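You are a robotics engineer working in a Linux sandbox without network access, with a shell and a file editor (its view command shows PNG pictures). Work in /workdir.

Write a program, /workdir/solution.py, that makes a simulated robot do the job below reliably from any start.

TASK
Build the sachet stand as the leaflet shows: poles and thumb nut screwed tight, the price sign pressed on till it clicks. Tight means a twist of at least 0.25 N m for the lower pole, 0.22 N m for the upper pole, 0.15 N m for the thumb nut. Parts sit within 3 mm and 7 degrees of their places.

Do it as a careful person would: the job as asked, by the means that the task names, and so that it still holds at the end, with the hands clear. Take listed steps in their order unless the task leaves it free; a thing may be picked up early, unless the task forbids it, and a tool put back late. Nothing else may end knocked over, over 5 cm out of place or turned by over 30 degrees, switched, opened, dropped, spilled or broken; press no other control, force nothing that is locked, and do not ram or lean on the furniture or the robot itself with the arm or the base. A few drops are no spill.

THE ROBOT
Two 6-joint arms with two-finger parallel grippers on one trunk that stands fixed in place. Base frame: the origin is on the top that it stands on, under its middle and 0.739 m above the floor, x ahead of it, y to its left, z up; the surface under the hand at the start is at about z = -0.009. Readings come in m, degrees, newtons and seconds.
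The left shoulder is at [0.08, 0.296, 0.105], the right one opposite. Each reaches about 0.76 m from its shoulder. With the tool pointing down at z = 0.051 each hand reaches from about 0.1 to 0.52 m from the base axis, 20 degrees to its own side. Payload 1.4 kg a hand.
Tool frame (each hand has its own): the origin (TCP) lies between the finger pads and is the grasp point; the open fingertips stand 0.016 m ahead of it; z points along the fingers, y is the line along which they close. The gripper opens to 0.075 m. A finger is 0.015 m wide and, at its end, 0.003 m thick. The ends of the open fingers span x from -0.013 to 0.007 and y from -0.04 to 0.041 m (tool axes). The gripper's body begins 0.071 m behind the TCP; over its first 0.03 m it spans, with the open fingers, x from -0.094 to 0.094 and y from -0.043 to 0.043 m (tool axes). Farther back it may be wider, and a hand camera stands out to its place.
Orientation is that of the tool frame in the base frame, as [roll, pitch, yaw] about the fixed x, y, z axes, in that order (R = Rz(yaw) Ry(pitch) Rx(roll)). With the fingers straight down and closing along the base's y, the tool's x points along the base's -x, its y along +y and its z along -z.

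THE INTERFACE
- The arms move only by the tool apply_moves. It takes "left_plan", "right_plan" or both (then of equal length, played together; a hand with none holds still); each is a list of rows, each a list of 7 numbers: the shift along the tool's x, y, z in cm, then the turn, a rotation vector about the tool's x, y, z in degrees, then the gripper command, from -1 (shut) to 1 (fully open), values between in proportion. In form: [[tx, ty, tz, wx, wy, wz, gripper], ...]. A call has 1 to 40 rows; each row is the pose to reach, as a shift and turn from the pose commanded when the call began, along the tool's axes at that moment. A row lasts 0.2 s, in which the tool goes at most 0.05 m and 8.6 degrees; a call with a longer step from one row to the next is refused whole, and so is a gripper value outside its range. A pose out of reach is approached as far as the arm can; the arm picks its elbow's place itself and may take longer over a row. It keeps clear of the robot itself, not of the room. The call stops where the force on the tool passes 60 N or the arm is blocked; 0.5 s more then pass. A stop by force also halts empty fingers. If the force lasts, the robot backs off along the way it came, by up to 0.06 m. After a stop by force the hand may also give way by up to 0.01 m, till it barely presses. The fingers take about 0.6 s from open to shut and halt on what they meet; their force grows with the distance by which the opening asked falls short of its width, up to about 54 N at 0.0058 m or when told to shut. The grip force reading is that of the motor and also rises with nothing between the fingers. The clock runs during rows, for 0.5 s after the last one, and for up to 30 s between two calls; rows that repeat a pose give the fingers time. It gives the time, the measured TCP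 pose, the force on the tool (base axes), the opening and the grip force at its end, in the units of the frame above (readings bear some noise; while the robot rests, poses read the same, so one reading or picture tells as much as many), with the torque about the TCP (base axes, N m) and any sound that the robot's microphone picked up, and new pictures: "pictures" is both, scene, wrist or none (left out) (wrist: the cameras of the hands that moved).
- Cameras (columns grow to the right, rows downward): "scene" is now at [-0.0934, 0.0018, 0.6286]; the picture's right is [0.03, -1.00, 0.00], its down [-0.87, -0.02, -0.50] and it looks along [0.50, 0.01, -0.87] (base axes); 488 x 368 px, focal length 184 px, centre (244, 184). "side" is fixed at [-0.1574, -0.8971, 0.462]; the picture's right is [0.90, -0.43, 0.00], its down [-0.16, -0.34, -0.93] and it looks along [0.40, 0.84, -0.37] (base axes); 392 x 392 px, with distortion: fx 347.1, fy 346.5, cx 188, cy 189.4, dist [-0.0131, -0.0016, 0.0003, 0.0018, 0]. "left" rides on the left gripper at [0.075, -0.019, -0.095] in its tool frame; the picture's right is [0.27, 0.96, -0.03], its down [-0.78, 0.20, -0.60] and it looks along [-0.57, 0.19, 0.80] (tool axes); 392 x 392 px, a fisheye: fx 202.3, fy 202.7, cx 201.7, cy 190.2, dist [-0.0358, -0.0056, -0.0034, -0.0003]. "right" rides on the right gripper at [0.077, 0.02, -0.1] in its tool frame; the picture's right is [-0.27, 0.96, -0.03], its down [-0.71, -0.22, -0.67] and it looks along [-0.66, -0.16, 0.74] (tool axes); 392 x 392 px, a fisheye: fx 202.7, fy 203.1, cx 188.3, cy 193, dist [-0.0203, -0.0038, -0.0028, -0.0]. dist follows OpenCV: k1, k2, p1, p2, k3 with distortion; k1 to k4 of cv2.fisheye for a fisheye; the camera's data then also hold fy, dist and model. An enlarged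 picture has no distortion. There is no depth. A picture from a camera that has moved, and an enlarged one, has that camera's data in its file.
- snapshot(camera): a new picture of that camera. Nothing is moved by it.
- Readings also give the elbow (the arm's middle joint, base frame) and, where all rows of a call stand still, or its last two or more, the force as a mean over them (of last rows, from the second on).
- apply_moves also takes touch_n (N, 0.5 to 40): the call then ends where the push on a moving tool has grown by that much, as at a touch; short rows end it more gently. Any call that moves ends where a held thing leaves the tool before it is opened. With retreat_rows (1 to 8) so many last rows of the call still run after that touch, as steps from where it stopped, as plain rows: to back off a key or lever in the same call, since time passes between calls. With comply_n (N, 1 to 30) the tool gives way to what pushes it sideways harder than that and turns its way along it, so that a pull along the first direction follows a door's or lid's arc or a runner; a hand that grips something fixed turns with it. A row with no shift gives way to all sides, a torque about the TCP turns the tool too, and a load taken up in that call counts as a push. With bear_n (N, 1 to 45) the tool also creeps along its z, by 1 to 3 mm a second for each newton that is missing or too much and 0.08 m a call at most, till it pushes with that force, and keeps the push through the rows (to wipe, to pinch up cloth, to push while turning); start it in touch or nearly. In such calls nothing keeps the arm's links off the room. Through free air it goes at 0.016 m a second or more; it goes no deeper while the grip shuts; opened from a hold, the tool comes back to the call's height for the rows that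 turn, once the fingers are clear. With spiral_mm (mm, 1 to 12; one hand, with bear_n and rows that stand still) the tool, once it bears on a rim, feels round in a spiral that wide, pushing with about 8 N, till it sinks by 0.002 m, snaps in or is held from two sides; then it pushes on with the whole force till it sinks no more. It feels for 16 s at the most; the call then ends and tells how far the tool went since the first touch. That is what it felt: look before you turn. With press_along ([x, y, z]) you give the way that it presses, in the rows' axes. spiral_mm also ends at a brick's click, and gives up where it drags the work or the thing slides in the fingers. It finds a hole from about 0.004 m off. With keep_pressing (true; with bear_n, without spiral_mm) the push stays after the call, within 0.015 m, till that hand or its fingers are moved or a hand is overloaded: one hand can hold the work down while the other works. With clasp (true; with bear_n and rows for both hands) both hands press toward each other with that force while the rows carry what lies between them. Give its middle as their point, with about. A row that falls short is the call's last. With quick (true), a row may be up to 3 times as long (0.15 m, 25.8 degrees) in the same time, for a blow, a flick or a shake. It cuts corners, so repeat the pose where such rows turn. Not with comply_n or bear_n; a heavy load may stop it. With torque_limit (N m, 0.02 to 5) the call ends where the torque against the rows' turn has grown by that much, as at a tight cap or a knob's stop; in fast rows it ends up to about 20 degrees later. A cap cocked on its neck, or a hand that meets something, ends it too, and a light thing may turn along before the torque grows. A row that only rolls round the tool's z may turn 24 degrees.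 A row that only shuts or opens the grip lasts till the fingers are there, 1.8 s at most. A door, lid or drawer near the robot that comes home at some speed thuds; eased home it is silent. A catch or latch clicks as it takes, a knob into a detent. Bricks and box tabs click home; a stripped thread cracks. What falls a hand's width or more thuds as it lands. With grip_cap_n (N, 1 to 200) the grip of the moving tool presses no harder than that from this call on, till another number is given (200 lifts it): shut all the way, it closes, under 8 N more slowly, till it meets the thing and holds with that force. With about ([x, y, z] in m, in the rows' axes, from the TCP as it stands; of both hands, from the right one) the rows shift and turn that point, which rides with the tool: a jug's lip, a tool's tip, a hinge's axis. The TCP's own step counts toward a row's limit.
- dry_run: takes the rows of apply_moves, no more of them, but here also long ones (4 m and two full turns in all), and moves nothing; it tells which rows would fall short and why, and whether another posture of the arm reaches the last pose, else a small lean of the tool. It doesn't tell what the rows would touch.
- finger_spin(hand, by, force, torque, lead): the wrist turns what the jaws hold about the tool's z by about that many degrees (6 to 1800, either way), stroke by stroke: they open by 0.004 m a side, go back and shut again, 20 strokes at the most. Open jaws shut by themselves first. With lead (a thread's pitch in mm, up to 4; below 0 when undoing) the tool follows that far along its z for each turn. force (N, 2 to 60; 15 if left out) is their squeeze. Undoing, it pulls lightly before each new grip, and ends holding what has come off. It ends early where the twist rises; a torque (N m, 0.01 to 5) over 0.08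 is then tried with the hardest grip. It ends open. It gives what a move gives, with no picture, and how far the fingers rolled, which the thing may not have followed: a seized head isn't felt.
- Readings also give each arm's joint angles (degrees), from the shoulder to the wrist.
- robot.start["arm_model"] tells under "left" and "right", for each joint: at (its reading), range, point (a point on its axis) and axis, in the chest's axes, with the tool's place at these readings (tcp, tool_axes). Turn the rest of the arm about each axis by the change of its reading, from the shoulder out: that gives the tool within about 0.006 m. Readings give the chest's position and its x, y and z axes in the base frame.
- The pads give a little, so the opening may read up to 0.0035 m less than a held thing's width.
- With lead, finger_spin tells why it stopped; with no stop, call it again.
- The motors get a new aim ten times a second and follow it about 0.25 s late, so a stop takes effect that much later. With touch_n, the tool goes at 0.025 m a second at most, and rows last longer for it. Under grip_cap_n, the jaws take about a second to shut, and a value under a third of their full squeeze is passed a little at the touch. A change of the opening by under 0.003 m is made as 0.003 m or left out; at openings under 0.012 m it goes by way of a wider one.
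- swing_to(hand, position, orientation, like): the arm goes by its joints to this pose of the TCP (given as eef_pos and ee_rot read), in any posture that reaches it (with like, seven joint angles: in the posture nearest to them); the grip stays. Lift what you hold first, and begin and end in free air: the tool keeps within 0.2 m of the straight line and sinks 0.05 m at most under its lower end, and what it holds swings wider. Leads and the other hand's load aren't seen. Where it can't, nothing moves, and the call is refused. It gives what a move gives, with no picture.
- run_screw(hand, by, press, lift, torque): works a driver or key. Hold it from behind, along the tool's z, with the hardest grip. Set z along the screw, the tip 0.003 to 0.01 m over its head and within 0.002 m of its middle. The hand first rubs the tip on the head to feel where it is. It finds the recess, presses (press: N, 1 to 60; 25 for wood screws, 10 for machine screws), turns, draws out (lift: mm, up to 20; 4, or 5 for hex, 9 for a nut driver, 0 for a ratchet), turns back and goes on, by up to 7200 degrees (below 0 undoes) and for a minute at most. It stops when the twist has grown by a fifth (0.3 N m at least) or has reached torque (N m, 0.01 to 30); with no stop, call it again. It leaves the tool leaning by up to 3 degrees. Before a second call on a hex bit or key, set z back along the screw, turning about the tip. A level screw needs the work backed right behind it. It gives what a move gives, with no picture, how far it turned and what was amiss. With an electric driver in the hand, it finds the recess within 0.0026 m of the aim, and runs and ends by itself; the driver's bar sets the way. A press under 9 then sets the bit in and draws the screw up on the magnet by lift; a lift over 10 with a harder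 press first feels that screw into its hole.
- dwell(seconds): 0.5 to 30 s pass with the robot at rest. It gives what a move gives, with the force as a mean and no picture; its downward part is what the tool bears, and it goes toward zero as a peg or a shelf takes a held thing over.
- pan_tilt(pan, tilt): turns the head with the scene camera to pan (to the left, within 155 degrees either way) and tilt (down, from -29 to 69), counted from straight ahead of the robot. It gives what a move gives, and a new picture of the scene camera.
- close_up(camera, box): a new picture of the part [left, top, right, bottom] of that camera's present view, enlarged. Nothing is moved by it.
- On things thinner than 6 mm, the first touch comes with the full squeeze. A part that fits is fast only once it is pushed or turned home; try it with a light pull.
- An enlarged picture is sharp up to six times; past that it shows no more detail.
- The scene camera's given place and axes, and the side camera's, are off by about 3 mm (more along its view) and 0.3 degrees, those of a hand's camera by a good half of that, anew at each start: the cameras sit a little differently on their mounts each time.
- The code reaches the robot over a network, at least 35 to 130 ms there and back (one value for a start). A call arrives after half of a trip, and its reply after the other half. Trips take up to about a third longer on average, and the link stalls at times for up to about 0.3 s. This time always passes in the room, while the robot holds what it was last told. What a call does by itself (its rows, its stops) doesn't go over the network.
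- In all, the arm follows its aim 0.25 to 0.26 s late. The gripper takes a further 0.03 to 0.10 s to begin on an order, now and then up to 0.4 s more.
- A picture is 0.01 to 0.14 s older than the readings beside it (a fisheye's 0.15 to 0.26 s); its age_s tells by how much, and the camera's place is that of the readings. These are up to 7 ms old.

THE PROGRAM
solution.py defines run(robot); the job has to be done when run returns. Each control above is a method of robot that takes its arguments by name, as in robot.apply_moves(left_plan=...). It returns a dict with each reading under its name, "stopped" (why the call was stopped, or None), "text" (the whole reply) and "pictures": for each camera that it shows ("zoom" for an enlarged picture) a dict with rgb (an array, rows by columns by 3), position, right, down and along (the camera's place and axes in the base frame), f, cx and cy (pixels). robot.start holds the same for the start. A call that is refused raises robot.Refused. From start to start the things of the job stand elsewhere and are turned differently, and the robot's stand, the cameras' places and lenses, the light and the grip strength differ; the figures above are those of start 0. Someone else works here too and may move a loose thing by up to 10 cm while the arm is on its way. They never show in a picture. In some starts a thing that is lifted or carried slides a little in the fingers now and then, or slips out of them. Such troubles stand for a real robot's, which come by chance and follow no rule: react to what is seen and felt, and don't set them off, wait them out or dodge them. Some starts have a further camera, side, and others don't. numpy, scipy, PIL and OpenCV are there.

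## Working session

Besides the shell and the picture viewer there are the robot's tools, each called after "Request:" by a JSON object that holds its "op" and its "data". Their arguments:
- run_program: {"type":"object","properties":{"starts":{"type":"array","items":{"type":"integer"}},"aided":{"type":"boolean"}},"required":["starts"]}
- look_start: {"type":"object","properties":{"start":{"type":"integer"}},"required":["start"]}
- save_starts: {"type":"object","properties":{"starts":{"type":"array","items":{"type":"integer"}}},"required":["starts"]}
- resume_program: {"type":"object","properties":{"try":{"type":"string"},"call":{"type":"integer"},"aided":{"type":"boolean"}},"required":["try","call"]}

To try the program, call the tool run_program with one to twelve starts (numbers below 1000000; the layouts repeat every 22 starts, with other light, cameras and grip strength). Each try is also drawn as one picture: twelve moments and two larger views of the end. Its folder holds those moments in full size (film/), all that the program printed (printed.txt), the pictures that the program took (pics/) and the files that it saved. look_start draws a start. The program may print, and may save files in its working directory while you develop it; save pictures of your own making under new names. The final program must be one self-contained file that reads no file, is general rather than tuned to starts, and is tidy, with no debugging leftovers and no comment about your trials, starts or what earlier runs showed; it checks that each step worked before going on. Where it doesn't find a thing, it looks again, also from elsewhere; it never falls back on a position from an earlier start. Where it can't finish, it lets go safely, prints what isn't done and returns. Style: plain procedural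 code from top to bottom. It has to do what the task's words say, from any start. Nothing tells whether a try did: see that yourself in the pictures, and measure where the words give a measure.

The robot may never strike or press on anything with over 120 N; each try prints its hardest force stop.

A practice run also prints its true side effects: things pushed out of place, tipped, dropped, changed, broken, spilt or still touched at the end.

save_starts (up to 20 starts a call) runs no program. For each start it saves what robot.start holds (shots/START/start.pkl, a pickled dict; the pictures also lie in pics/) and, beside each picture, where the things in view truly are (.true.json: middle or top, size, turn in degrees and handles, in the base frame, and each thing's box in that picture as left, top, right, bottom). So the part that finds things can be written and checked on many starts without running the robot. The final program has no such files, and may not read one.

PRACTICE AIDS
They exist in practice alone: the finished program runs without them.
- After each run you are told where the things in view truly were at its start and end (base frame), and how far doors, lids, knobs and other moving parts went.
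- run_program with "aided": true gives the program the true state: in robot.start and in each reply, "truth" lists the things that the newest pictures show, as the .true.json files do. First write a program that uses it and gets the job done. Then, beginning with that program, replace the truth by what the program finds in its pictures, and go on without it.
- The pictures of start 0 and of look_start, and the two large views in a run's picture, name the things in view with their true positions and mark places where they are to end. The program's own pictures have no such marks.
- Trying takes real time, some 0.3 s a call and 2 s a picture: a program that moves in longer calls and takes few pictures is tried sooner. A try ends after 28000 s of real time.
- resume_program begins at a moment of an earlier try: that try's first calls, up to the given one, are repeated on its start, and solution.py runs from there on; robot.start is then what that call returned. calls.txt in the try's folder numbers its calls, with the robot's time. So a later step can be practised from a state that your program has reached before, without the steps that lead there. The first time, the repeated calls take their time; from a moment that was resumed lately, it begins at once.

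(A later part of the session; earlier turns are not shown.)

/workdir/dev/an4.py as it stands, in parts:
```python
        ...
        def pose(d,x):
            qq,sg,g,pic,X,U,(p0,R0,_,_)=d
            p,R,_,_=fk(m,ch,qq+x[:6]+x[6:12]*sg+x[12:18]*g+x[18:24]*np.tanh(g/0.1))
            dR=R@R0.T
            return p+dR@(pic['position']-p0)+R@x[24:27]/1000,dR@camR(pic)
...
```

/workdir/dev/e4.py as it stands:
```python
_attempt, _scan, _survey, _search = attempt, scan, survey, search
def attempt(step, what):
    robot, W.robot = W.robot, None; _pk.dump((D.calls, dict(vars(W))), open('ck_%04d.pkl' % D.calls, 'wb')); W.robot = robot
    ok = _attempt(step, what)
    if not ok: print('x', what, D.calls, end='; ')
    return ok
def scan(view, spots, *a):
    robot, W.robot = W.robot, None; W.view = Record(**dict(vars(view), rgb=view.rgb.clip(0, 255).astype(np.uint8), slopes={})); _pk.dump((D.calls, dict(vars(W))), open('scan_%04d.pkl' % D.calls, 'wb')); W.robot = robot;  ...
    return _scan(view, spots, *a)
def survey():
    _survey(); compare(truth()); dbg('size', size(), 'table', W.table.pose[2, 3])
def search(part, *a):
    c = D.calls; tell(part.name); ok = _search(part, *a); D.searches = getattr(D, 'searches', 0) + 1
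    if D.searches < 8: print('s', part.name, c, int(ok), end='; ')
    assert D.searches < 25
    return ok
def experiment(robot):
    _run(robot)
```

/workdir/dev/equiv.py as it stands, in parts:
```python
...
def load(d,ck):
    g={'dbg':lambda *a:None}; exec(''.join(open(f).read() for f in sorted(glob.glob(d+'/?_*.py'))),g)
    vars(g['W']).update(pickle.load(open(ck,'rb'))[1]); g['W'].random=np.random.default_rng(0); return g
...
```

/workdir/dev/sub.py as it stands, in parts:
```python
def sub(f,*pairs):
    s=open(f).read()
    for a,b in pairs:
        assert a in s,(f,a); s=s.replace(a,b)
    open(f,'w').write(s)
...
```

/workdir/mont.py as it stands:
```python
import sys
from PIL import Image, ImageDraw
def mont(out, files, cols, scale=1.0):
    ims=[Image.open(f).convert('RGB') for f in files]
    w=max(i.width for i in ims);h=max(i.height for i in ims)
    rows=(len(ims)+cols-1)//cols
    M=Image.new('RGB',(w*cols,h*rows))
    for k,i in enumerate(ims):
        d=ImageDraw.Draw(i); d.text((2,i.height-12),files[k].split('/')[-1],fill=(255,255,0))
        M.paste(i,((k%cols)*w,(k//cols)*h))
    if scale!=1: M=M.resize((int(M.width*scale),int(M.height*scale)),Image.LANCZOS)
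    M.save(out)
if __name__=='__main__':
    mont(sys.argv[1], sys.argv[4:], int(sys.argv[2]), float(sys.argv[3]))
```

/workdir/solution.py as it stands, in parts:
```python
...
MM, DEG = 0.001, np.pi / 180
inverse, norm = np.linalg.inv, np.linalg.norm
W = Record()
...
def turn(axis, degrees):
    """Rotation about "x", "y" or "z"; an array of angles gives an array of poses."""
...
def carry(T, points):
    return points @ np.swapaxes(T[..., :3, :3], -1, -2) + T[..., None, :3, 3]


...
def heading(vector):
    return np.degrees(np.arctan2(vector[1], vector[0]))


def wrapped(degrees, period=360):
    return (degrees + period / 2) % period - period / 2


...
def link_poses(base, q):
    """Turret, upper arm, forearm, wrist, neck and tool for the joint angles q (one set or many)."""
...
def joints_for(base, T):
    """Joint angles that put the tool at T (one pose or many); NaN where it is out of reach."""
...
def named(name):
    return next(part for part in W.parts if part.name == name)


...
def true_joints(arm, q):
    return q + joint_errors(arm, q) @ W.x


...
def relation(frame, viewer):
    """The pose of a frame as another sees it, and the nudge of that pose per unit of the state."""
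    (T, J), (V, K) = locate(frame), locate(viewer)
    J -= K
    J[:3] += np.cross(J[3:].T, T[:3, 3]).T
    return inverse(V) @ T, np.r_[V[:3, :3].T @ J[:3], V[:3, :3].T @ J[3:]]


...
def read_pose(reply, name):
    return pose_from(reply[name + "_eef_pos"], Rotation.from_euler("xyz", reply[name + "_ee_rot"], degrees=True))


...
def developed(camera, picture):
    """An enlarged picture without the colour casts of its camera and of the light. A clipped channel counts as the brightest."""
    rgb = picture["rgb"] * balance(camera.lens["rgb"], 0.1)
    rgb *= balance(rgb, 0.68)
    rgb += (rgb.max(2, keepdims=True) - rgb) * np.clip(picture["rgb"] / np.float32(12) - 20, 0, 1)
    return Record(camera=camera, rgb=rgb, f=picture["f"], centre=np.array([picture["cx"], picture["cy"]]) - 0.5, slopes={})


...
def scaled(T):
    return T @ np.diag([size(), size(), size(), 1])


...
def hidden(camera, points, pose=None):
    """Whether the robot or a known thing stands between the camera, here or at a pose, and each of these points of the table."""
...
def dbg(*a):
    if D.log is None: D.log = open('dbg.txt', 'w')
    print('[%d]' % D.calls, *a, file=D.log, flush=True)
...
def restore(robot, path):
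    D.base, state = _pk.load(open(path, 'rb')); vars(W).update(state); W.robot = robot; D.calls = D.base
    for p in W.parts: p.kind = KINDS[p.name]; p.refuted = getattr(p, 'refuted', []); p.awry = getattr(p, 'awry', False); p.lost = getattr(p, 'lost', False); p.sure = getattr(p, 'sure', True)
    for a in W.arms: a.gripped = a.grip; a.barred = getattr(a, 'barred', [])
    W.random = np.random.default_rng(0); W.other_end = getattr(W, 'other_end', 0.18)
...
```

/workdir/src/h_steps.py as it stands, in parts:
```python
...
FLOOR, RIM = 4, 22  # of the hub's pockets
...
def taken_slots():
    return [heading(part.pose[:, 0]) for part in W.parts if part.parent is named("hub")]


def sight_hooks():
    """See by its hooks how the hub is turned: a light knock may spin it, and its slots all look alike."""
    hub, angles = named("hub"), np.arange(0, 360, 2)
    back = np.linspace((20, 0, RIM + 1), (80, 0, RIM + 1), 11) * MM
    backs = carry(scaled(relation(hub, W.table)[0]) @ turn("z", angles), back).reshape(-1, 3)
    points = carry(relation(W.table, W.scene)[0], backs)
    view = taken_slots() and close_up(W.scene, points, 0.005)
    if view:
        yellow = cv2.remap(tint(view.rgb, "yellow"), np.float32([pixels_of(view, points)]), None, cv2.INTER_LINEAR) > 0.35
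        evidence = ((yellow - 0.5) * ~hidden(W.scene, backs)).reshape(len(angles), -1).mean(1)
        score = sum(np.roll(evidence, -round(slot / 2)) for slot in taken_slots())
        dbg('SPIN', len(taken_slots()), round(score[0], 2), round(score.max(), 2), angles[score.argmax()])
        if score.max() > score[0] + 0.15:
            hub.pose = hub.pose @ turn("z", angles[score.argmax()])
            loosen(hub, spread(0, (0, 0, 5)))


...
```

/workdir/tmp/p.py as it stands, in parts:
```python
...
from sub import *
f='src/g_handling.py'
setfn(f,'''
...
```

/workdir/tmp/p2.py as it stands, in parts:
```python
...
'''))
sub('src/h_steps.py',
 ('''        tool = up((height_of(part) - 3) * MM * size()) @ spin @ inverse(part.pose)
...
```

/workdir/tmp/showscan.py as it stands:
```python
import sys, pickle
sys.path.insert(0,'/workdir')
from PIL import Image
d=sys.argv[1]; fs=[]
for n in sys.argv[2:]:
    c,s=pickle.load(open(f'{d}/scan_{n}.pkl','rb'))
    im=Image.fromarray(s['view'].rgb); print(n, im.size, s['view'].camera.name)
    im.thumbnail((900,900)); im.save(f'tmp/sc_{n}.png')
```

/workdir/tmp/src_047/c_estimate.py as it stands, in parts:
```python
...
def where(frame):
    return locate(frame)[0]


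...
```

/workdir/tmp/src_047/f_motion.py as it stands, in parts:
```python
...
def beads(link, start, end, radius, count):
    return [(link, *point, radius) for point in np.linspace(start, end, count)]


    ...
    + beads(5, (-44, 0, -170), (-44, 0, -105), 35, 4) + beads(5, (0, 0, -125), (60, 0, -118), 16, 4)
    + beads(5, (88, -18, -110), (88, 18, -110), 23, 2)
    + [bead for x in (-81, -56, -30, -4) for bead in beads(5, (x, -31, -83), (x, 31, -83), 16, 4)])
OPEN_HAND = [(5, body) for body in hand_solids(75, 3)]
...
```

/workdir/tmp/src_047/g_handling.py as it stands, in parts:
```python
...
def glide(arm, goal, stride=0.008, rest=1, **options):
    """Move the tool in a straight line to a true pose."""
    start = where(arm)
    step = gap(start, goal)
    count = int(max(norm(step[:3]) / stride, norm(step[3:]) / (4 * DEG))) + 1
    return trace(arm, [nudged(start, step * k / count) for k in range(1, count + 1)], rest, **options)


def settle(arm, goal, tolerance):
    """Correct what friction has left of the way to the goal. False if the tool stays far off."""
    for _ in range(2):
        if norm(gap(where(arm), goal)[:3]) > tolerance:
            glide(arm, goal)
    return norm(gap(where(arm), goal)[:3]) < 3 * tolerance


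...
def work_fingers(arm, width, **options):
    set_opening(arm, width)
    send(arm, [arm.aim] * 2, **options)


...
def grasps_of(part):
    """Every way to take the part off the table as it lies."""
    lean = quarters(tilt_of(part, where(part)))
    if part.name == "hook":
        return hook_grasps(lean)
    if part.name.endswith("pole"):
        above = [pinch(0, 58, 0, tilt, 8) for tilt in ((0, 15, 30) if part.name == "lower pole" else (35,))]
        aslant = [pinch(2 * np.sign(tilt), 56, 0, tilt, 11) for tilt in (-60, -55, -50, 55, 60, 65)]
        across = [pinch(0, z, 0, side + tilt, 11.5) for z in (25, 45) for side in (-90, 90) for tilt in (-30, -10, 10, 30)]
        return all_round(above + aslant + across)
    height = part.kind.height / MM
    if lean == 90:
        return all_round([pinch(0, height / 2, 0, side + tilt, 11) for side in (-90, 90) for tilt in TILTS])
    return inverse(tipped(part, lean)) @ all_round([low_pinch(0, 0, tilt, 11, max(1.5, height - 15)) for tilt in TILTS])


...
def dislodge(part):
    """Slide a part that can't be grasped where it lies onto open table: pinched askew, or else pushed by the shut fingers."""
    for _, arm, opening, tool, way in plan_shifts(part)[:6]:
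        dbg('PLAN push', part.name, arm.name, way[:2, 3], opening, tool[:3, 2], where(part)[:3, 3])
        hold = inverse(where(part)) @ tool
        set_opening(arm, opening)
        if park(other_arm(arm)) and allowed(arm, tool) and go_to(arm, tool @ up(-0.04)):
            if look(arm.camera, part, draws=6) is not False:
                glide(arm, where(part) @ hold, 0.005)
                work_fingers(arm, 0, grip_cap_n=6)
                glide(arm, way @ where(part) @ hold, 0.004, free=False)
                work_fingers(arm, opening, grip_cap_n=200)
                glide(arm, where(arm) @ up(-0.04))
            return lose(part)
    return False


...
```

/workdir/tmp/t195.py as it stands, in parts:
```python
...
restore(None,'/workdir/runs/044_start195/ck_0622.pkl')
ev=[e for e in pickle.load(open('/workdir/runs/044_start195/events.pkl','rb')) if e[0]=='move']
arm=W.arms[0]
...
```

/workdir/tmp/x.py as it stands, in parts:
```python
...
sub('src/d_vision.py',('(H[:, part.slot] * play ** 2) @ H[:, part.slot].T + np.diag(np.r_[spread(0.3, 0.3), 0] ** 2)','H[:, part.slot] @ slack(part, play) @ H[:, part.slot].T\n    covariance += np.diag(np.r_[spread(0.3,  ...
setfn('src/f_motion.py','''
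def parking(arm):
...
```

```bash
cd /workdir && for r in 205 206; do grep -m1 'passed its limit' runs/047_start$r/dbg.txt | cut -c1-330; done; echo; grep -h SPIN runs/047_*/dbg.txt | awk '$5>$4+0.15 {n++; if ($6>8 && $6<352 && $3<6) printf "%s; ", $0} END {print n, NR}'; for r in 203 205; do echo == $r; ./dv 047_start$r 700 1300 'HOOK w|STEP|PLAN' 75 | sed -E 's/HOOK wiggled \[([^ ]+ [^ ]+ [^ ]+) .* ([^ ]+)\]/\1 y\2/' | tr '\n' ';' | cut -c1-2300; echo; done
```

```text
[715]    apply_moves {'left_plan': 18} t 1247.9 [0.2439, 0.1889, 0.1303] F [-1.4, 2.1, 5.4] M [-0.09, -0.28, -0.04] w 0.0255 0.4 stops so far: 1, the hardest at 66 N stopped in row 16 (left hand): the force on the tool passed its limit at 66 N (the readings are from after the stop); the commanded pose is now the measured one
[690]    apply_moves {'left_plan': 18} t 1194.5 [0.3475, 0.2001, 0.1287] F [0.3, 0.4, -0.2] M [0.05, 0.04, 0.02] w 0.0256 0.1 stops so far: 1, the hardest at 93 N stopped in row 16 (left hand): the force on the tool passed its limit at 93 N (the readings are from after the stop); the commanded pose is now the measured one

[506] SPIN 1 -0.18 0.5 348; [728] SPIN 3 0.59 0.82 52; [743] SPIN 3 0.32 1.32 298; [549] SPIN 1 -0.23 0.5 344; [753] SPIN 4 -0.32 0.41 22; [617] SPIN 1 0.18 0.5 350; [664] SPIN 2 -0.23 0.77 348; [853] SPIN 4 0.0 0.41 12; [808] SPIN 3 0.05 0.64 48; [844] SPIN 3 0.32 1.18 298; [879] SPIN 4 0.0 0.59 48; [913] SPIN 4 0.55 1.77 298; [608] SPIN 3 0.0 0.55 52; [622] SPIN 3 0.14 1.32 298; [657] SPIN 4 0.36 0.59 58; [697] SPIN 4 1.05 1.95 298; [568] SPIN 1 -0.14 0.5 346; [588] SPIN 1 0.14 0.5 350; [633] SPIN 2 0.05 0.82 350; [711] SPIN 3 0.0 0.45 46; [728] SPIN 3 0.45 1.41 300; [764] SPIN 4 -0.27 0.55 50; [835] SPIN 4 -0.5 0.36 254; [860] SPIN 4 0.05 0.45 46; [899] SPIN 4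 0.14 0.59 58; [922] SPIN 4 -1.73 1.91 270; [1009] SPIN 5 0.18 0.55 46; [1014] SPIN 5 0.09 0.55 174; [1025] SPIN 5 -0.18 0.32 114; [1061] SPIN 5 0.73 1.5 234; [1075] SPIN 5 0.82 1.82 120; [1101] SPIN 5 1.23 1.5 234; [1115] SPIN 5 0.82 1.82 120; [1227] SPIN 4 0.27 0.59 14; [1233] SPIN 4 0.14 0.5 10; [706] SPIN 3 -0.23 0.59 54; [776] SPIN 3 -1.0 0.91 338; [799] SPIN 3 0.73 0.91 292; [821] SPIN 3 0.45 1.5 54; [857] SPIN 4 -0.32 0.36 100; [862] SPIN 4 0.14 0.32 222; [873] SPIN 4 -0.18 0.32 100; [876] SPIN 4 -0.09 0.32 220; [887] SPIN 4 0.05 0.32 100; [901] SPIN 4 0.59 1.23 240; [989] SPIN 5 -0.59 0.59 54; [1007] SPIN 5 0.55 0.91 170; [1020] SPIN 5 0.55 1.05 120; [1031] SPIN 5 0.36 0.59 58; [1047] SPIN 5 0.73 0.91 172; [1072] SPIN 5 -0.09 0.36 112; [1108] SPIN 5 0.45 1.5 234; [1133] SPIN 5 -0.5 0.41 106; [1136] SPIN 5 0.0 0.41 12; [1184] SPIN 5 0.95 1.5 234; [1198] SPIN 5 1.14 1.64 120; [594] SPIN 2 -0.27 0.27 346; [683] SPIN 3 -0.45 0.45 46; [725] SPIN 3 -0.68 1.41 256; [750] SPIN 3 -0.27 0.45 52; [762] SPIN 3 0.5 1.32 306; [810] SPIN 4 -0.23 0.64 46; [843] SPIN 4 -1.82 1.64 284; 153 529
== 203
[701] -.03 -.43 -4.21 y-.41;[715] STEP 3 True;[715] PLAN hook left -.81 False;[754] -.06 -.13 -3.33 y-.12;[768] STEP 4 True;[768] PLAN hook left -.81 False;[772] PLAN hook left -.94 [.31 -.09 -0. 1.];[776] PLAN hook left -1.0 [.39 .32 -0. 1.];[795] PLAN hook left -.81 False;[804] PLAN hook left -.94 [.31 -.11 -0. 1.];[824] PLAN hook left -.81 False;[835] STEP 5 False;[862] PLAN hook left -1.0 [.33 -.05 -0. 1.];[885] PLAN hook left -.81 False;[899] STEP 5 False;[926] PLAN hook left -.94 [.32 .26 -0. 1.];[948] PLAN hook left -.81 False;[985] -6.92 -3.24 .71 y-.85;[999] -.22 .26 -4.68 y-.64;[1013] STEP 5 True;[1027] PLAN hook left -.81 False;[1063] -30.78 17.39 -3.08 y120.29;[1074] STEP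 6 False;[1079] PLAN hook left -.81 False;[1103] STEP 6 False;[1119] PLAN hook left -.81 False;[1156] -.19 .01 -3.08 y-.16;[1171] STEP 6 True;[1171] PLAN cover left -.77 False;[1213] STEP cover True;[1213] PLAN nut left -.77 False;

== 205
[710] STEP 3 True;[710] PLAN hook left -.97 [.35 .29 -0. 1.];[716] PLAN hook none None 0;[716] PLAN hook none None 1;[716] PLAN hook none None 2;[716] PLAN push hook left [-0. -.06] .025800968087029315 [-.09 .19 -.98] [.;[719] PLAN push hook left [.03 -.05] .025800968087029315 [-.02 .12 -.99] [.;[722] PLAN push hook left [.05 -.03] .025800968087029315 [.23 -.01 -.97] [.;[744] PLAN hook left -.94 [.19 -.19 -0. 1.];[765] PLAN hook left -.81 False;[796] -.87 -.46 -.11 y-2.64;[812] STEP 4 False;[812] PLAN hook left -.81 False;[847] -.62 -.4 -3.92 y-.01;[861] STEP 4 True;[905] PLAN hook left -.97 [.16 -0. -.01 1.];[927] PLAN hook left -.81 False;[961] -.38 -.18 -3.76 y-.17;[976] STEP 5 True;[991] PLAN hook left -.81 False;[1009] STEP 6 False;[1033] PLAN hook left -.81 False;[1050] STEP 6 False;[1074] PLAN hook left -.81 False;[1110] -30.76 18.95 -3.72 y120.72;[1121] STEP 6 False;[1151] PLAN hook left -.81 False;[1186] -30.42 17.56 -3.72 y120.09;[1197] STEP 6 False;[1213] PLAN hook left -.81 False;[1250] -.21 -.35 -2.81 y-2.17;[1265] STEP 6 True;[1265] PLAN cover left -.77 False;
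```

```bash
cd /workdir && ./dv 047_start206 678 690 . 110; python mont.py tmp/m.png 3 1 runs/047_start206/fit_068[678]_*.jpg
```

```text
[678] mv l 17} t 1184.4 [.3339,.0723,.2116] F [-1.2,2.8,-1.5] M [-.07,-.03,-.04] w .0066 52.2
[679] mv l 2} t 1185.4 [.334,.0724,.2118] F [1.0,.4,-.4] M [.02,.03,-.01] w .0066 52.1
[680] mv l 2} t 1186.5 [.334,.0724,.2118] F [.4,.3,.5] M [.0,.0,.0] w .0126 .1
[681] mv l 2} t 1187.7 [.334,.0724,.2118] F [.4,.5,1.1] M [.04,.0,-.02] w .0256 .2
[682] mv l 7} t 1189.7 [.3098,.0743,.2458] F [.1,.4,-1.8] M [-.09,-.01,-.04] w .0256 .0
[683] SPIN 3 -.45 .45 46
[684] fit left upper pole sup .38 sh .59 sur 1 mm [.3 .1 .8] deg [-.6 -8.4 2.6]
[685] fit left hub sup .60 sh .55 sur 8 mm [-.2 .5 -.4] deg [.6 11.7 -2.]
[686] fit left hook sup .71 sh .72 sur 12 mm [-1. -.1 .8] deg [-4. -1.3 -.9]
[687] fit scene hook sup .79 sh .62 sur 2 mm [.2 .2 .1] deg [.6 -0. -.4]
[687] STEP 3 True
[687] PLAN hook left -.81 False
[688] fit scene hook sup .91 sh 1.00 sur 1 mm [-.4 -.2 2.2] deg [.3 .3 -.2]
[689] fit scene sign sup .83 sh 1.00 sur 2 mm [-.5 -0. .7] deg [.2 -2.9 -4.]
[690] mv l 18} t 1194.5 [.3475,.2001,.1287] F [.3,.4,-.2] M [.05,.04,.02] w .0256 .1 stops so far: 1,the harde
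```

View /workdir/tmp/m.png

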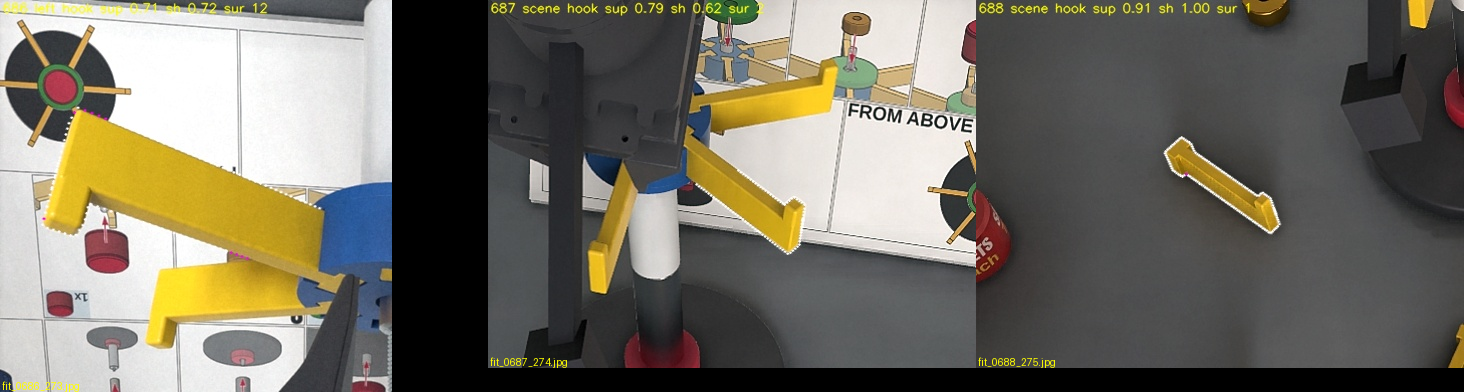

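```bash
cd /workdir && cat > tmp/ed.py <<'E'
import sys; sys.path.insert(0,'dev')
from sub import *
sub('src/h_steps.py',
('''    back = np.linspace((20, 0, RIM + 1), (80, 0, RIM + 1), 11) * MM
    backs = carry(scaled(relation(hub, W.table)[0]) @ turn("z", angles), back).reshape(-1, 3)
    points = carry(relation(W.table, W.scene)[0], backs)
''','''    bar = np.linspace((35, 0, FLOOR + 9), (85, 0, FLOOR + 7), 11) * MM
    points = carry(scaled(relation(hub, W.scene)[0]) @ turn("z", angles), bar).reshape(-1, 3)
'''),
('''        evidence = ((yellow - 0.5) * ~hidden(W.scene, backs)).reshape(len(angles), -1).mean(1)
''','''        shown = ~hidden(W.scene, carry(relation(W.scene, W.table)[0], 0.95 * points))
        evidence = ((yellow - 0.5) * shown).reshape(len(angles), -1).mean(1)
'''),
('''score.max() > score[0] + 0.15''','''score.max() > score[np.arange(-2, 3)].max() + 0.4'''),
('''round(score[0], 2)''','''round(score[np.arange(-2, 3)].max(), 2)'''))
E
python tmp/ed.py; ./build.sh dev/e4.py; ls runs/047_start206/pics | sed -n '20,23p'; cat > tmp/tspin.py <<'E'
import sys, pickle, glob, os, json, re
sys.path.insert(0,'/workdir'); os.chdir('/workdir/tmp')
import solution as S
from solution import *
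from PIL import Image
L=[]
S.dbg=lambda *a: L.append(a)
def one(d):
    ev=pickle.load(open(d+'/events.pkl','rb'))
    zoom={e[1]:e[10] for e in ev if e[0]=='fit'}
    moves=[e[1] for e in ev if e[0]=='move']
    zs=sorted(glob.glob(d+'/pics/*zoom.png'),key=lambda f:int(os.path.basename(f).split('_')[0]))
    spins=[int(l[1:l.index(']')]) for l in open(d+'/dbg.txt') if 'SPIN' in l]
    out=[]
    for ck in sorted(glob.glob(d+'/ck_*.pkl')):
        c=int(ck[-8:-4]); s=[k for k in spins if k<=c and k>max(m for m in moves if m<=c) and k+1 in zoom]
        if not s: continue
        restore(None,ck); f=zs[zoom[s[-1]+1]-1]; j=json.load(open(f[:-3]+'json'))
        j['rgb']=np.array(Image.open(f).convert('RGB'))
        S.close_up=lambda *a: developed(W.scene,j)
        hub=named('hub'); p0=hub.pose; res=[]
        for a in (0,20,60,-60,120,180):
            hub.pose=p0@turn('z',a); sight_hooks()
            if a==0: first=L[-1][1:]
            res.append(round(wrapped(heading(hub.pose[:,0])-heading(p0[:,0]),360 if len(taken_slots())<6 else 60)))
        if first[0]<6 or res[0]: out.append('%d n%d %.1f/%.1f %s'%(c,*first[:3],' '.join(map(str,res))))
    return d[-3:]+': '+'; '.join(out)
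import multiprocessing as mp
for r in mp.Pool(4).map(one,sorted(glob.glob('/workdir/runs/047_*'))): print(r)
E
OMP_NUM_THREADS=1 python tmp/tspin.py
```

```text
2446 solution.py
009_zoom.png
010_zoom.json
010_zoom.png
011_zoom.json
196: 512 n1 0.5/0.5 0 -6 -6 -6 -6 -6; 561 n2 0.9/0.9 0 4 4 4 4 4; 636 n3 1.2/1.2 0 -2 -2 -2 -2 -2; 685 n4 1.7/1.7 0 -2 -2 -2 -2 -2; 870 n5 2.2/2.2 0 -4 -4 -4 -4 -4
197: 593 n1 0.4/0.4 0 -4 -4 -60 -4 -180; 663 n2 0.8/0.8 0 -4 -4 -4 -4 -4; 732 n3 1.0/1.3 0 -64 -64 -60 -64 -64; 783 n4 1.3/1.3 0 -62 60 -60 -62 -62; 833 n5 1.4/1.4 0 -124 -124 -60 -124 -124
198: 555 n1 0.5/0.5 0 -8 -8 -8 -8 -8; 605 n2 0.7/0.8 0 6 6 6 6 6; 675 n3 1.2/1.2 0 0 0 0 0 0; 724 n4 1.6/1.6 0 -2 -2 -2 -2 -2; 770 n5 2.2/2.2 0 0 0 0 0 0
199: 623 n1 0.5/0.5 0 -6 -6 -6 -6 -6; 670 n2 0.7/0.8 0 6 6 6 6 6; 745 n3 1.2/1.2 0 0 0 0 0 0; 795 n4 1.7/1.7 0 -4 -4 -4 -4 -4; 871 n5 2.2/2.2 0 -2 -2 -2 -2 -2
200: 688 n1 0.4/0.4 0 2 2 2 2 2; 741 n2 0.8/0.8 0 4 4 4 4 4; 812 n3 0.9/1.1 0 -56 -56 -60 -56 -56; 883 n4 0.8/0.9 0 -114 -114 -60 -114 -114; 951 n5 1.3/1.3 0 -118 60 -60 -118 -118
201: 475 n1 0.4/0.4 0 0 0 -60 0 180; 544 n2 0.7/0.7 0 4 4 4 4 4; 612 n3 0.8/1.2 0 -56 -56 -60 -56 -56; 661 n4 0.8/1.2 0 -116 -116 -60 -116 -116; 700 n4 2.0/2.0 0 -2 -2 -2 -2 -2; 740 n5 1.2/1.2 0 -118 60 -60 -118 -118
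202: 574 n1 0.5/0.5 0 -8 -8 -8 -8 -8; 639 n2 0.8/0.9 0 8 8 8 8 8; 709 n3 1.2/1.2 0 0 0 0 0 0; 785 n4 1.7/1.7 0 0 0 0 0 0; 882 n5 2.2/2.2 0 -2 -2 -2 -2 -2
203: 569 n1 0.0/0.0 0 20 146 -60 120 -180; 640 n2 0.5/0.5 0 -6 60 -6 -6 -6; 715 n3 0.7/0.7 0 -64 -64 -60 -64 -64; 768 n4 0.7/0.7 0 -66 -66 -60 -66 -180; 835 n4 0.4/0.4 0 20 60 12 120 180; 899 n4 0.5/0.5 0 -118 60 -60 -118 -180; 1013 n5 0.7/0.8 0 -66 -66 -60 120 -180; 1103 n5 1.1/1.6 122 122 122 122 120 122; 1346 n6 0.6/1.0 -16 -16 -16 -16 -16 -16
204: 1034 n1 0.5/0.5 0 -8 -8 -8 -8 -8; 1085 n2 0.7/0.9 0 8 8 8 8 8; 1136 n3 1.3/1.3 0 0 0 0 0 0; 1188 n4 1.7/1.7 0 -4 -4 -4 -4 -4; 1258 n5 2.2/2.2 0 2 2 2 2 2
205: 552 n1 0.0/0.1 0 6 6 -60 6 180; 639 n2 0.4/0.4 0 4 60 4 4 4; 710 n3 0.8/0.9 0 -56 -56 -60 -56 -56; 861 n4 0.5/0.6 0 -114 -114 6 -114 -114; 976 n5 1.0/1.0 0 -4 -4 -60 -4 -180; 1009 n5 1.0/1.0 0 56 60 -4 120 -180; 1050 n5 1.0/1.0 0 54 60 -6 120 -180
206: 528 n1 0.0/0.0 0 20 60 -60 160 -180; 598 n2 0.7/0.7 0 4 4 4 4 4; 687 n3 0.7/0.7 0 -66 60 -60 -66 -66; 727 n3 1.5/1.5 0 -2 -2 -2 -2 -2; 814 n4 0.8/0.9 0 -126 -126 -60 -126 -126; 880 n5 0.9/0.9 0 54 60 -60 -126 -126
217: 522 n1 0.3/0.3 0 -4 -4 -60 -4 -4; 605 n2 0.8/0.8 0 -4 -4 -4 -4 -4; 683 n3 1.3/1.3 0 -4 60 -4 -4 -4; 748 n4 1.7/1.7 0 -2 60 -60 -2 -2; 854 n5 1.7/1.7 0 -62 60 -60 -62 -62
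```

```bash
cd /workdir && sed -i 's/loosen(hub, spread(0, (0, 0, 5)))/loosen(hub, spread(0, (0, 0, 8)))/' src/h_steps.py; ./dv 047_start217 854 1145 'PLAN|STEP|TRUTH.*\[0.1|OPTION.*True|DRY' 105 | grep -v 'none None' | cut -c1-105 | awk '/DRY/{d++; next} {print} END {print d, "dry"}' | head -48; python tmp/showscan.py runs/047_start217 $(ls runs/047_start217 | grep scan_ | tail -2 | cut -c6-9) >/dev/null; python mont.py tmp/m.png 2 1 $(ls -t tmp/sc_*.png | head -2)
```

```text
[854] STEP 5 True
[856] OPTION hook .74 [.13 .37 0.] -95 [0. 0. 1.] False True
[856] PLAN push hook left [.06 -0.] .025313136935739673 [-.52 -.17 -.84] [.13 .37 -.01]
[857] PLAN push hook left [.03 .05] .025313136935739673 [-.5 -.14 -.85] [.13 .37 -.01]
[858] PLAN push hook left [.05 .03] .025313136935739673 [-.54 -.22 -.81] [.13 .37 -.01]
[859] PLAN push hook left [.12 -0.] .025313136935739673 [-.58 -.19 -.79] [.13 .37 -.01]
[860] PLAN push hook left [.1 .06] .025313136935739673 [-.48 -.24 -.84] [.13 .37 -.01]
[861] PLAN push hook left [.1 -.06] .025313136935739673 [-.64 -.11 -.76] [.13 .37 -.01]
[862] PLAN push hook left [.03 .05] .025313136935739673 [-.74 -.17 -.65] [.13 .37 -.01]
[894] OPTION hook .87 [.13 .36 0.] -97 [0. 0. 1.] False True
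[905] OPTION hook .88 [.13 .36 0.] -96 [0. 0. 1.] False True
[905] PLAN push hook left [.06 -.1] .025312610716039054 [-.27 -.02 -.96] [.13 .36 -.01]
[908] PLAN push hook left [.1 .06] .025312610716039054 [-.79 .01 -.61] [.13 .36 -.01]
[940] OPTION hook .85 [.13 .36 0.] -96 [0. 0. 1.] False True
[950] OPTION hook .87 [.13 .36 0.] -97 [0. 0. 1.] False True
[950] PLAN push hook left [.03 .05] .025312542830324414 [-.74 -.14 -.65] [.13 .36 -.01]
[982] OPTION hook .7 [.1 .35 0.] -88 [0. 0. 1.] False True
[993] STEP 6 False
[1017] OPTION hook .11 [.42 .08 .01] 71 [0. 0. 1.] True False
[1017] OPTION hook .08 [.4 .19 .02] -69 [-.04 -1. 0.] True False
[1017] OPTION hook .08 [.43 .15 .01] -97 [0. 0. 1.] True False
[1037] OPTION hook .55 [.09 .28 -0.] 87 [0. 0. 1.] False True
[1047] STEP 6 False
[1091] OPTION hook .16 [.48 .15 .02] -153 [-.04 1. 0.] True False
[1091] OPTION hook .15 [.48 .16 .01] -159 [0. 0. 1.] True False
[1091] OPTION hook .13 [.42 .14 .01] 27 [0. 0. 1.] True False
[1091] OPTION hook .11 [.42 .14 .02] 28 [-.04 1. 0.] True False
[1091] OPTION hook .1 [.48 .17 .02] -157 [-.04 -1. 0.] True False
[1091] OPTION hook .05 [.37 .14 .02] 9 [-.04 1. 0.] True False
[1142] STEP 6 False
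7 dry
```

View /workdir/tmp/m.png

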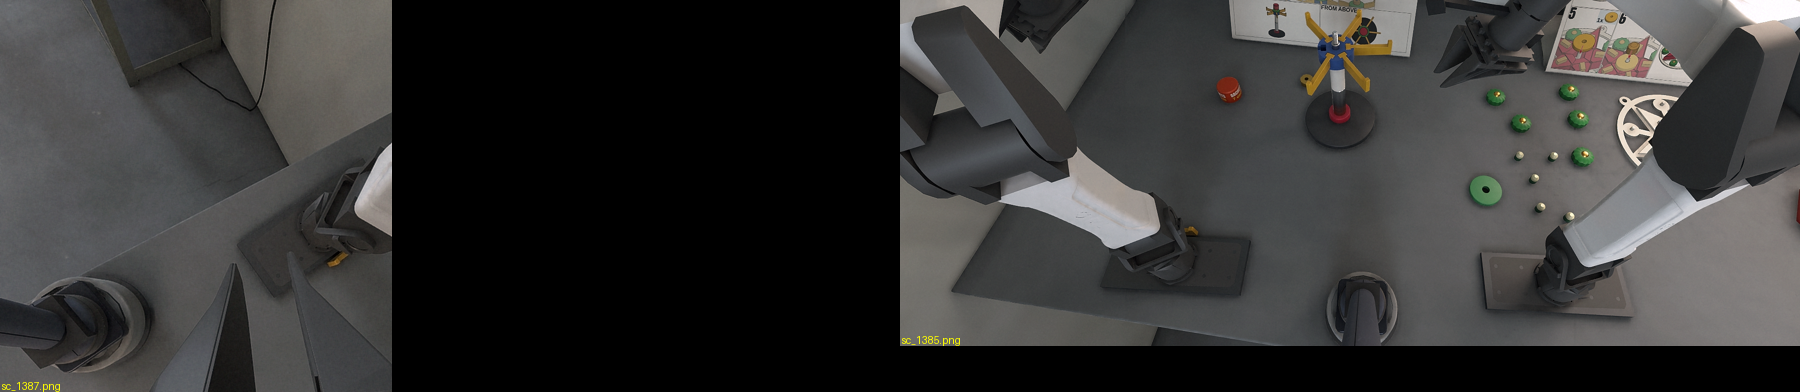

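```bash
cd /workdir && for d in runs/0[2-4]*_start{19,41,63,85,107,129,151,173}; do [ -f $d/dbg.txt ] && echo "$d $(grep -c 'PLAN push' $d/dbg.txt) $(tail -c 60 $d/printed.txt | tr '\n' ' ' | cut -c1-40)"; done 2>/dev/null; ./dv 047_start217 863 870 'apply|swing|fit|MISS' 125; echo; ./dv 047_start217 906 917 'apply|swing|fit|MISS' 125; echo; ./dv 047_start217 951 959 'apply|swing|fit|MISS' 125; python mont.py tmp/m.png 3 0.8 $(ls runs/047_start217/fit_0{86[3-9],91[0-6],95[1-8]}_*.jpg)
```

```text
runs/029_start19 0 ign 1312; The sachet stand is built. cal
runs/031_start19 3 14 0.37] -0.2 87 -> [ 0.12 -0.  ] 4.8  c
runs/032_start41 2 ok 748 1; The sachet stand is built. cal
runs/034_start63 2 ok 826 1; The sachet stand is built. cal
runs/041_start85 3 ok 834 1; The sachet stand is built. cal
runs/044_start107 1 ok 788 1; The sachet stand is built. cal
[864] mv l 26} t 1437.1 [.1675,.3196,.0443] F [.2,.5,.3] M [.01,-.03,-.03] w .025 .0
[864] MISS .1 3
[865] fit left hook sup .77 sh .70 sur 4 mm [.2 1. -.8] deg [.4 .5 -.1]
[866] mv l 9} t 1439.7 [.1401,.314,.023] F [4.9,1.7,7.9] M [.14,-.93,.1] w .025 .1
[867] mv l 2,'grip_cap_n': 6} t 1441.9 [.1381,.3127,.0211] F [3.1,.7,5.7] M [.08,-.59,-.11] w .0 40.1
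[868] mv l 17} t 1445.9 [.1696,.3695,.0202] F [-.7,-2.1,.8] M [.04,-.09,.02] w .0 40.1
[869] mv l 2,'grip_cap_n': 200} t 1447.1 [.1686,.3718,.023] F [-.9,.5,1.4] M [.02,-.06,-.01] w .025 .0
[870] mv l 6} t 1448.9 [.2043,.3774,.0463] F [-3.0,.5,.1] M [.04,-.08,-.04] w .025 .0

[906] mv r 32} t 1501.9 [.3002,-.3046,.3131] F [.9,-.1,2.2] M [-.02,.01,.0] w .025 .1
[907] mv r 4} t 1503.3 [.2726,-.34,.3141] F [.9,.3,1.8] M [-.01,.04,-.01] w .025 .0
[907] MISS .5 0
[910] mv l 22} t 1508.5 [.1638,.3013,.042] F [.6,.8,1.0] M [.0,-.07,.07] w .025 .1
[910] MISS .4 3
[911] fit left hook sup .78 sh .85 sur 3 mm [-1. -0. -1.] deg [.3 .4 -.1]
[912] mv l 9} t 1511.1 [.1418,.301,.0233] F [5.9,1.9,10.7] M [-.12,-1.37,.34] w .025 .0
[913] mv l 2,'grip_cap_n': 6} t 1513.3 [.1402,.2989,.0215] F [5.4,-1.1,9.1] M [-.09,-1.18,-.12] w .0 40.3
[914] mv l 31} t 1520.1 [.2384,.3642,.0206] F [-14.2,-3.1,14.9] M [-.11,-2.3,-.26] w .0 39.8
[915] mv l 2,'grip_cap_n': 200} t 1522.4 [.2394,.3686,.023] F [-.4,1.9,3.2] M [.01,-.41,.09] w .025 .0 left hand out of reach
[916] swing_to {'hand': 'left','position': [.24,.37,.02],'orientation': [171.6,-46.3,-172.8]} t 1523.2 [.2392,.3693,.023] F [
[917] mv l 6} t 1525.0 [.2939,.3713,.0176] F [-2.9,-.4,.3] M [.03,-.11,.01] w .025 .0

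[951] mv r 1} t 1565.7 [.2704,-.3399,.3127] F [.3,1.1,-2.1] M [.02,.05,-.06] w .025 .0
[951] MISS .6 0
[953] mv l 32} t 1572.8 [.1625,.3105,.0433] F [.0,.6,.2] M [.03,-.05,.02] w .025 .1
[953] MISS .4 3
[954] fit left hook sup .78 sh .70 sur 6 mm [.3 -1.2 -1.] deg [.5 .4 -.2]
[955] mv l 9} t 1575.3 [.1379,.3048,.0207] F [3.7,3.5,6.9] M [.13,-.75,.17] w .025 .0
[956] mv l 2,'grip_cap_n': 6} t 1577.3 [.1364,.3035,.0189] F [2.5,1.7,3.7] M [.12,-.5,.02] w .0 .0
[957] mv l 16} t 1581.1 [.1653,.3575,.0205] F [-1.7,-1.0,1.3] M [.0,-.05,.01] w .0 .0
[958] mv l 2,'grip_cap_n': 200} t 1582.4 [.1642,.3604,.023] F [-1.3,-.7,.8] M [.03,-.01,.03] w .025 .0
[959] mv l 6} t 1584.2 [.1962,.3645,.0492] F [-2.1,.4,-.1] M [-.01,-.05,-.03] w .025 .1
```

View /workdir/tmp/m.png

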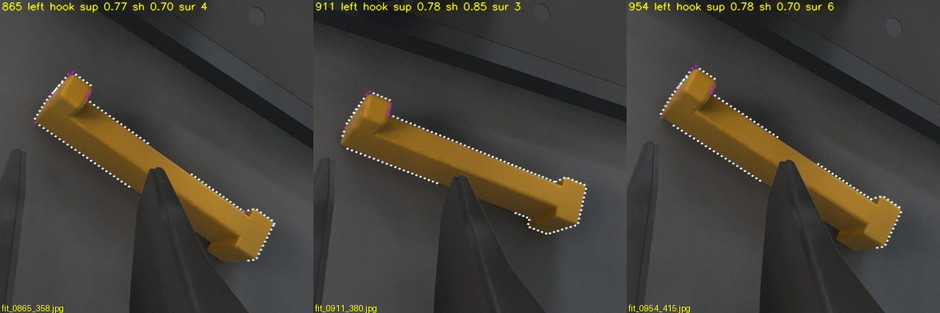

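```bash
cd /workdir && cat > tmp/t217.py <<'E'
import sys, pickle, glob
sys.path.insert(0,'/workdir')
import solution as S
from solution import *
for d in sorted(glob.glob('/workdir/runs/04[147]_*')):
    cks=sorted(glob.glob(d+'/ck_*.pkl'))
    if len(cks)<8: continue
    restore(None,cks[7])
    out=[]
    for e in pickle.load(open(d+'/events.pkl','rb')):
        if e[0]!='move' or e[4]!='apply_moves': continue
        arm=W.arms['right_plan' in e[5]]
        q=joints_for(arm.nominal, read_pose(e[2], arm.name))
        if np.isnan(q).any(): continue
        T=link_poses(arm.base.pose,true_joints(arm,q))[5]
        c=(carry(T,np.array([(-94,43,-71),(-94,-43,-71)])*MM)[:,2].min()-W.table.pose[2,3])/MM
        b=(carry(T,np.array([(-81,31,-83),(-81,-31,-83)])*MM)[:,2].min()-W.table.pose[2,3])/MM-16
        if c<9: out.append('%d c%.0f b%.0f M%.1f'%(e[1],c,b,norm(e[2][arm.name+'_ft_torque'])))
    if out: print(d[-12:], '; '.join(out[:12]))
E
python tmp/t217.py
```

```text
041_start100 125 c8 b10 M0.1; 126 c7 b8 M0.7; 127 c7 b8 M0.7; 128 c7 b8 M0.0; 129 c7 b8 M0.1
041_start103 110 c7 b9 M0.3; 111 c7 b8 M1.0; 112 c7 b8 M0.7; 113 c7 b8 M0.0; 114 c7 b8 M0.0
041_start125 117 c8 b9 M0.3; 118 c7 b8 M1.8; 119 c7 b8 M0.8; 120 c7 b9 M0.0; 121 c8 b9 M0.2
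/041_start87 166 c8 b9 M1.0; 167 c9 b10 M0.7; 168 c9 b10 M0.0; 169 c9 b10 M0.0
4_start70012 113 c8 b10 M0.2; 114 c7 b9 M1.5; 115 c8 b9 M0.6; 116 c8 b9 M0.0; 117 c8 b9 M0.1
047_start198 155 c8 b10 M0.9; 156 c8 b9 M0.5; 157 c8 b9 M0.0; 158 c8 b9 M0.0
047_start206 114 c8 b10 M1.9; 115 c9 b10 M0.7; 116 c9 b10 M0.0; 117 c9 b10 M0.0
047_start217 866 c9 b12 M0.9; 867 c7 b10 M0.6; 868 c8 b11 M0.1; 912 c8 b11 M1.4; 913 c7 b10 M1.2; 914 c7 b10 M2.3; 956 c9 b11 M0.5; 957 c8 b11 M0.1
```

```bash
cd /workdir && cat > tmp/ed.py <<'E'
import sys; sys.path.insert(0,'dev')
from sub import *
sub('src/f_motion.py',
('''    + beads(5, (88, -18, -110), (88, 18, -110), 23, 2)
''','''    + beads(5, (88, -18, -110), (88, 18, -110), 23, 2) + beads(5, (-88, -33, -68), (-88, 33, -68), 12, 4)
'''))
sub('src/g_handling.py',
('''55, 60, 65)]''','''55, 60, 63)]'''),
('''                work_fingers(arm, 0, grip_cap_n=6)
                glide(arm, way @ where(part) @ hold, 0.004, free=False)
''','''                settle(arm, where(part) @ hold, 1.5 * MM)
                work_fingers(arm, 0, grip_cap_n=6)
                if arm.opening >= min(opening, 2 * MM):
                    glide(arm, way @ where(part) @ hold, 0.004, free=False)
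'''))
E
python tmp/ed.py; ./dv 047_start204 150 560 'PLAN|STEP|TRUTH|OPTION.*True$|stopped|STUD|EDGE|THREAD' 100 | sed -E 's/lower pole //; s/ \[0?\.[0-9]+,[^]]*\]$//' | tr '\n' ';' | cut -c1-3000
```

```text
[162] PLAN left -.5 [.27 -.29 -.01 1.];[187] PLAN right -.98 False;[219] OPTION .6 [-0. .22 .01] 87 [-1. 0. 0.] False True;[229] STUD .0;[253] OPTION .59 [-.03 .2 .01] 152 [-1. 0. 0.] False True;[264] STUD 7.733563;[264] PLAN left .17 [.26 .32 .01 0.];[266] PLAN none 1.9697654943856642 0;[266] PLAN right .5 [.39 .17 .01 0.];[268] PLAN none 1.6321062509265976 1;[268] PLAN none .9513566590810338 2;[268] PLAN push left [-.03 -.05] .04452709606201067 [-.34 .04 -.94] [-.03 .21 .01];[308] OPTION .6 [.48 -.55 .01] -98 [-1. 0. 0.] False True;[318] STUD -2.226884;[359] OPTION .49 [.7 -.31 .01] -99 [-1. 0. 0.] False True;[361] STUD -.26612714;[396] OPTION .47 [.46 -.23 .03] 104 [-1. 0. 0.] True True;[406] STUD .080493964;[438] OPTION .58 [.47 -.23 .01] 82 [-1. 0. 0.] False True;[440] STUD .0;[486] OPTION .58 [.11 -.33 .01] -91 [-1. 0. 0.] False True;[496] STUD .0;[496] PLAN none None 3;[496] PLAN none None 4;[496] PLAN none None 5;[496] PLAN none None 6;[496] PLAN none None 7;[496] PLAN none None 8;[496] PLAN hub right -.87 [.16 -.14 -.01 1.];[513] PLAN none None 9;[513] PLAN none None 10;[513] PLAN none None 11;[513] PLAN none None 12;[513] PLAN none None 13;[513] PLAN none None 14;[513] PLAN none None 15;[513] PLAN none None 16;[513] PLAN none None 17;[513] PLAN hub right -.97 [.29 .04 -.01 1.];[522] PLAN none None 18;[522] PLAN none None 19;[522] PLAN none None 20;[522] STEP False;[533] OPTION .82 [.21 -.25 .01] -129 [-1. 0. 0.] False True;[535] STUD 11.696555;[535] PLAN right .5 [.29 -.25 .01 0.];[559] PLAN right -.5 [.35 -.31 -.01 1.];
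```

```bash
cd /workdir && ./build.sh dev/e4.py && wc -l solution.py src/* && cat build.sh
```

```text
2448 solution.py
  2448 solution.py
    20 src/a_head.py
   169 src/b_geometry.py
   179 src/c_estimate.py
   289 src/d_vision.py
   287 src/f_motion.py
   431 src/g_find.py
   406 src/g_handling.py
   573 src/h_steps.py
  4802 total
#!/bin/bash
# usage: build.sh [experiment file]
cd /workdir
if [ -z "$1" ]; then cat src/?_*.py | grep -v -E '^\s*(dbg\(|state = lambda)' > solution.py; else cat src/?_*.py dev/wrap.py "$@" > solution.py; fi
python -m py_compile solution.py && wc -l solution.py
```

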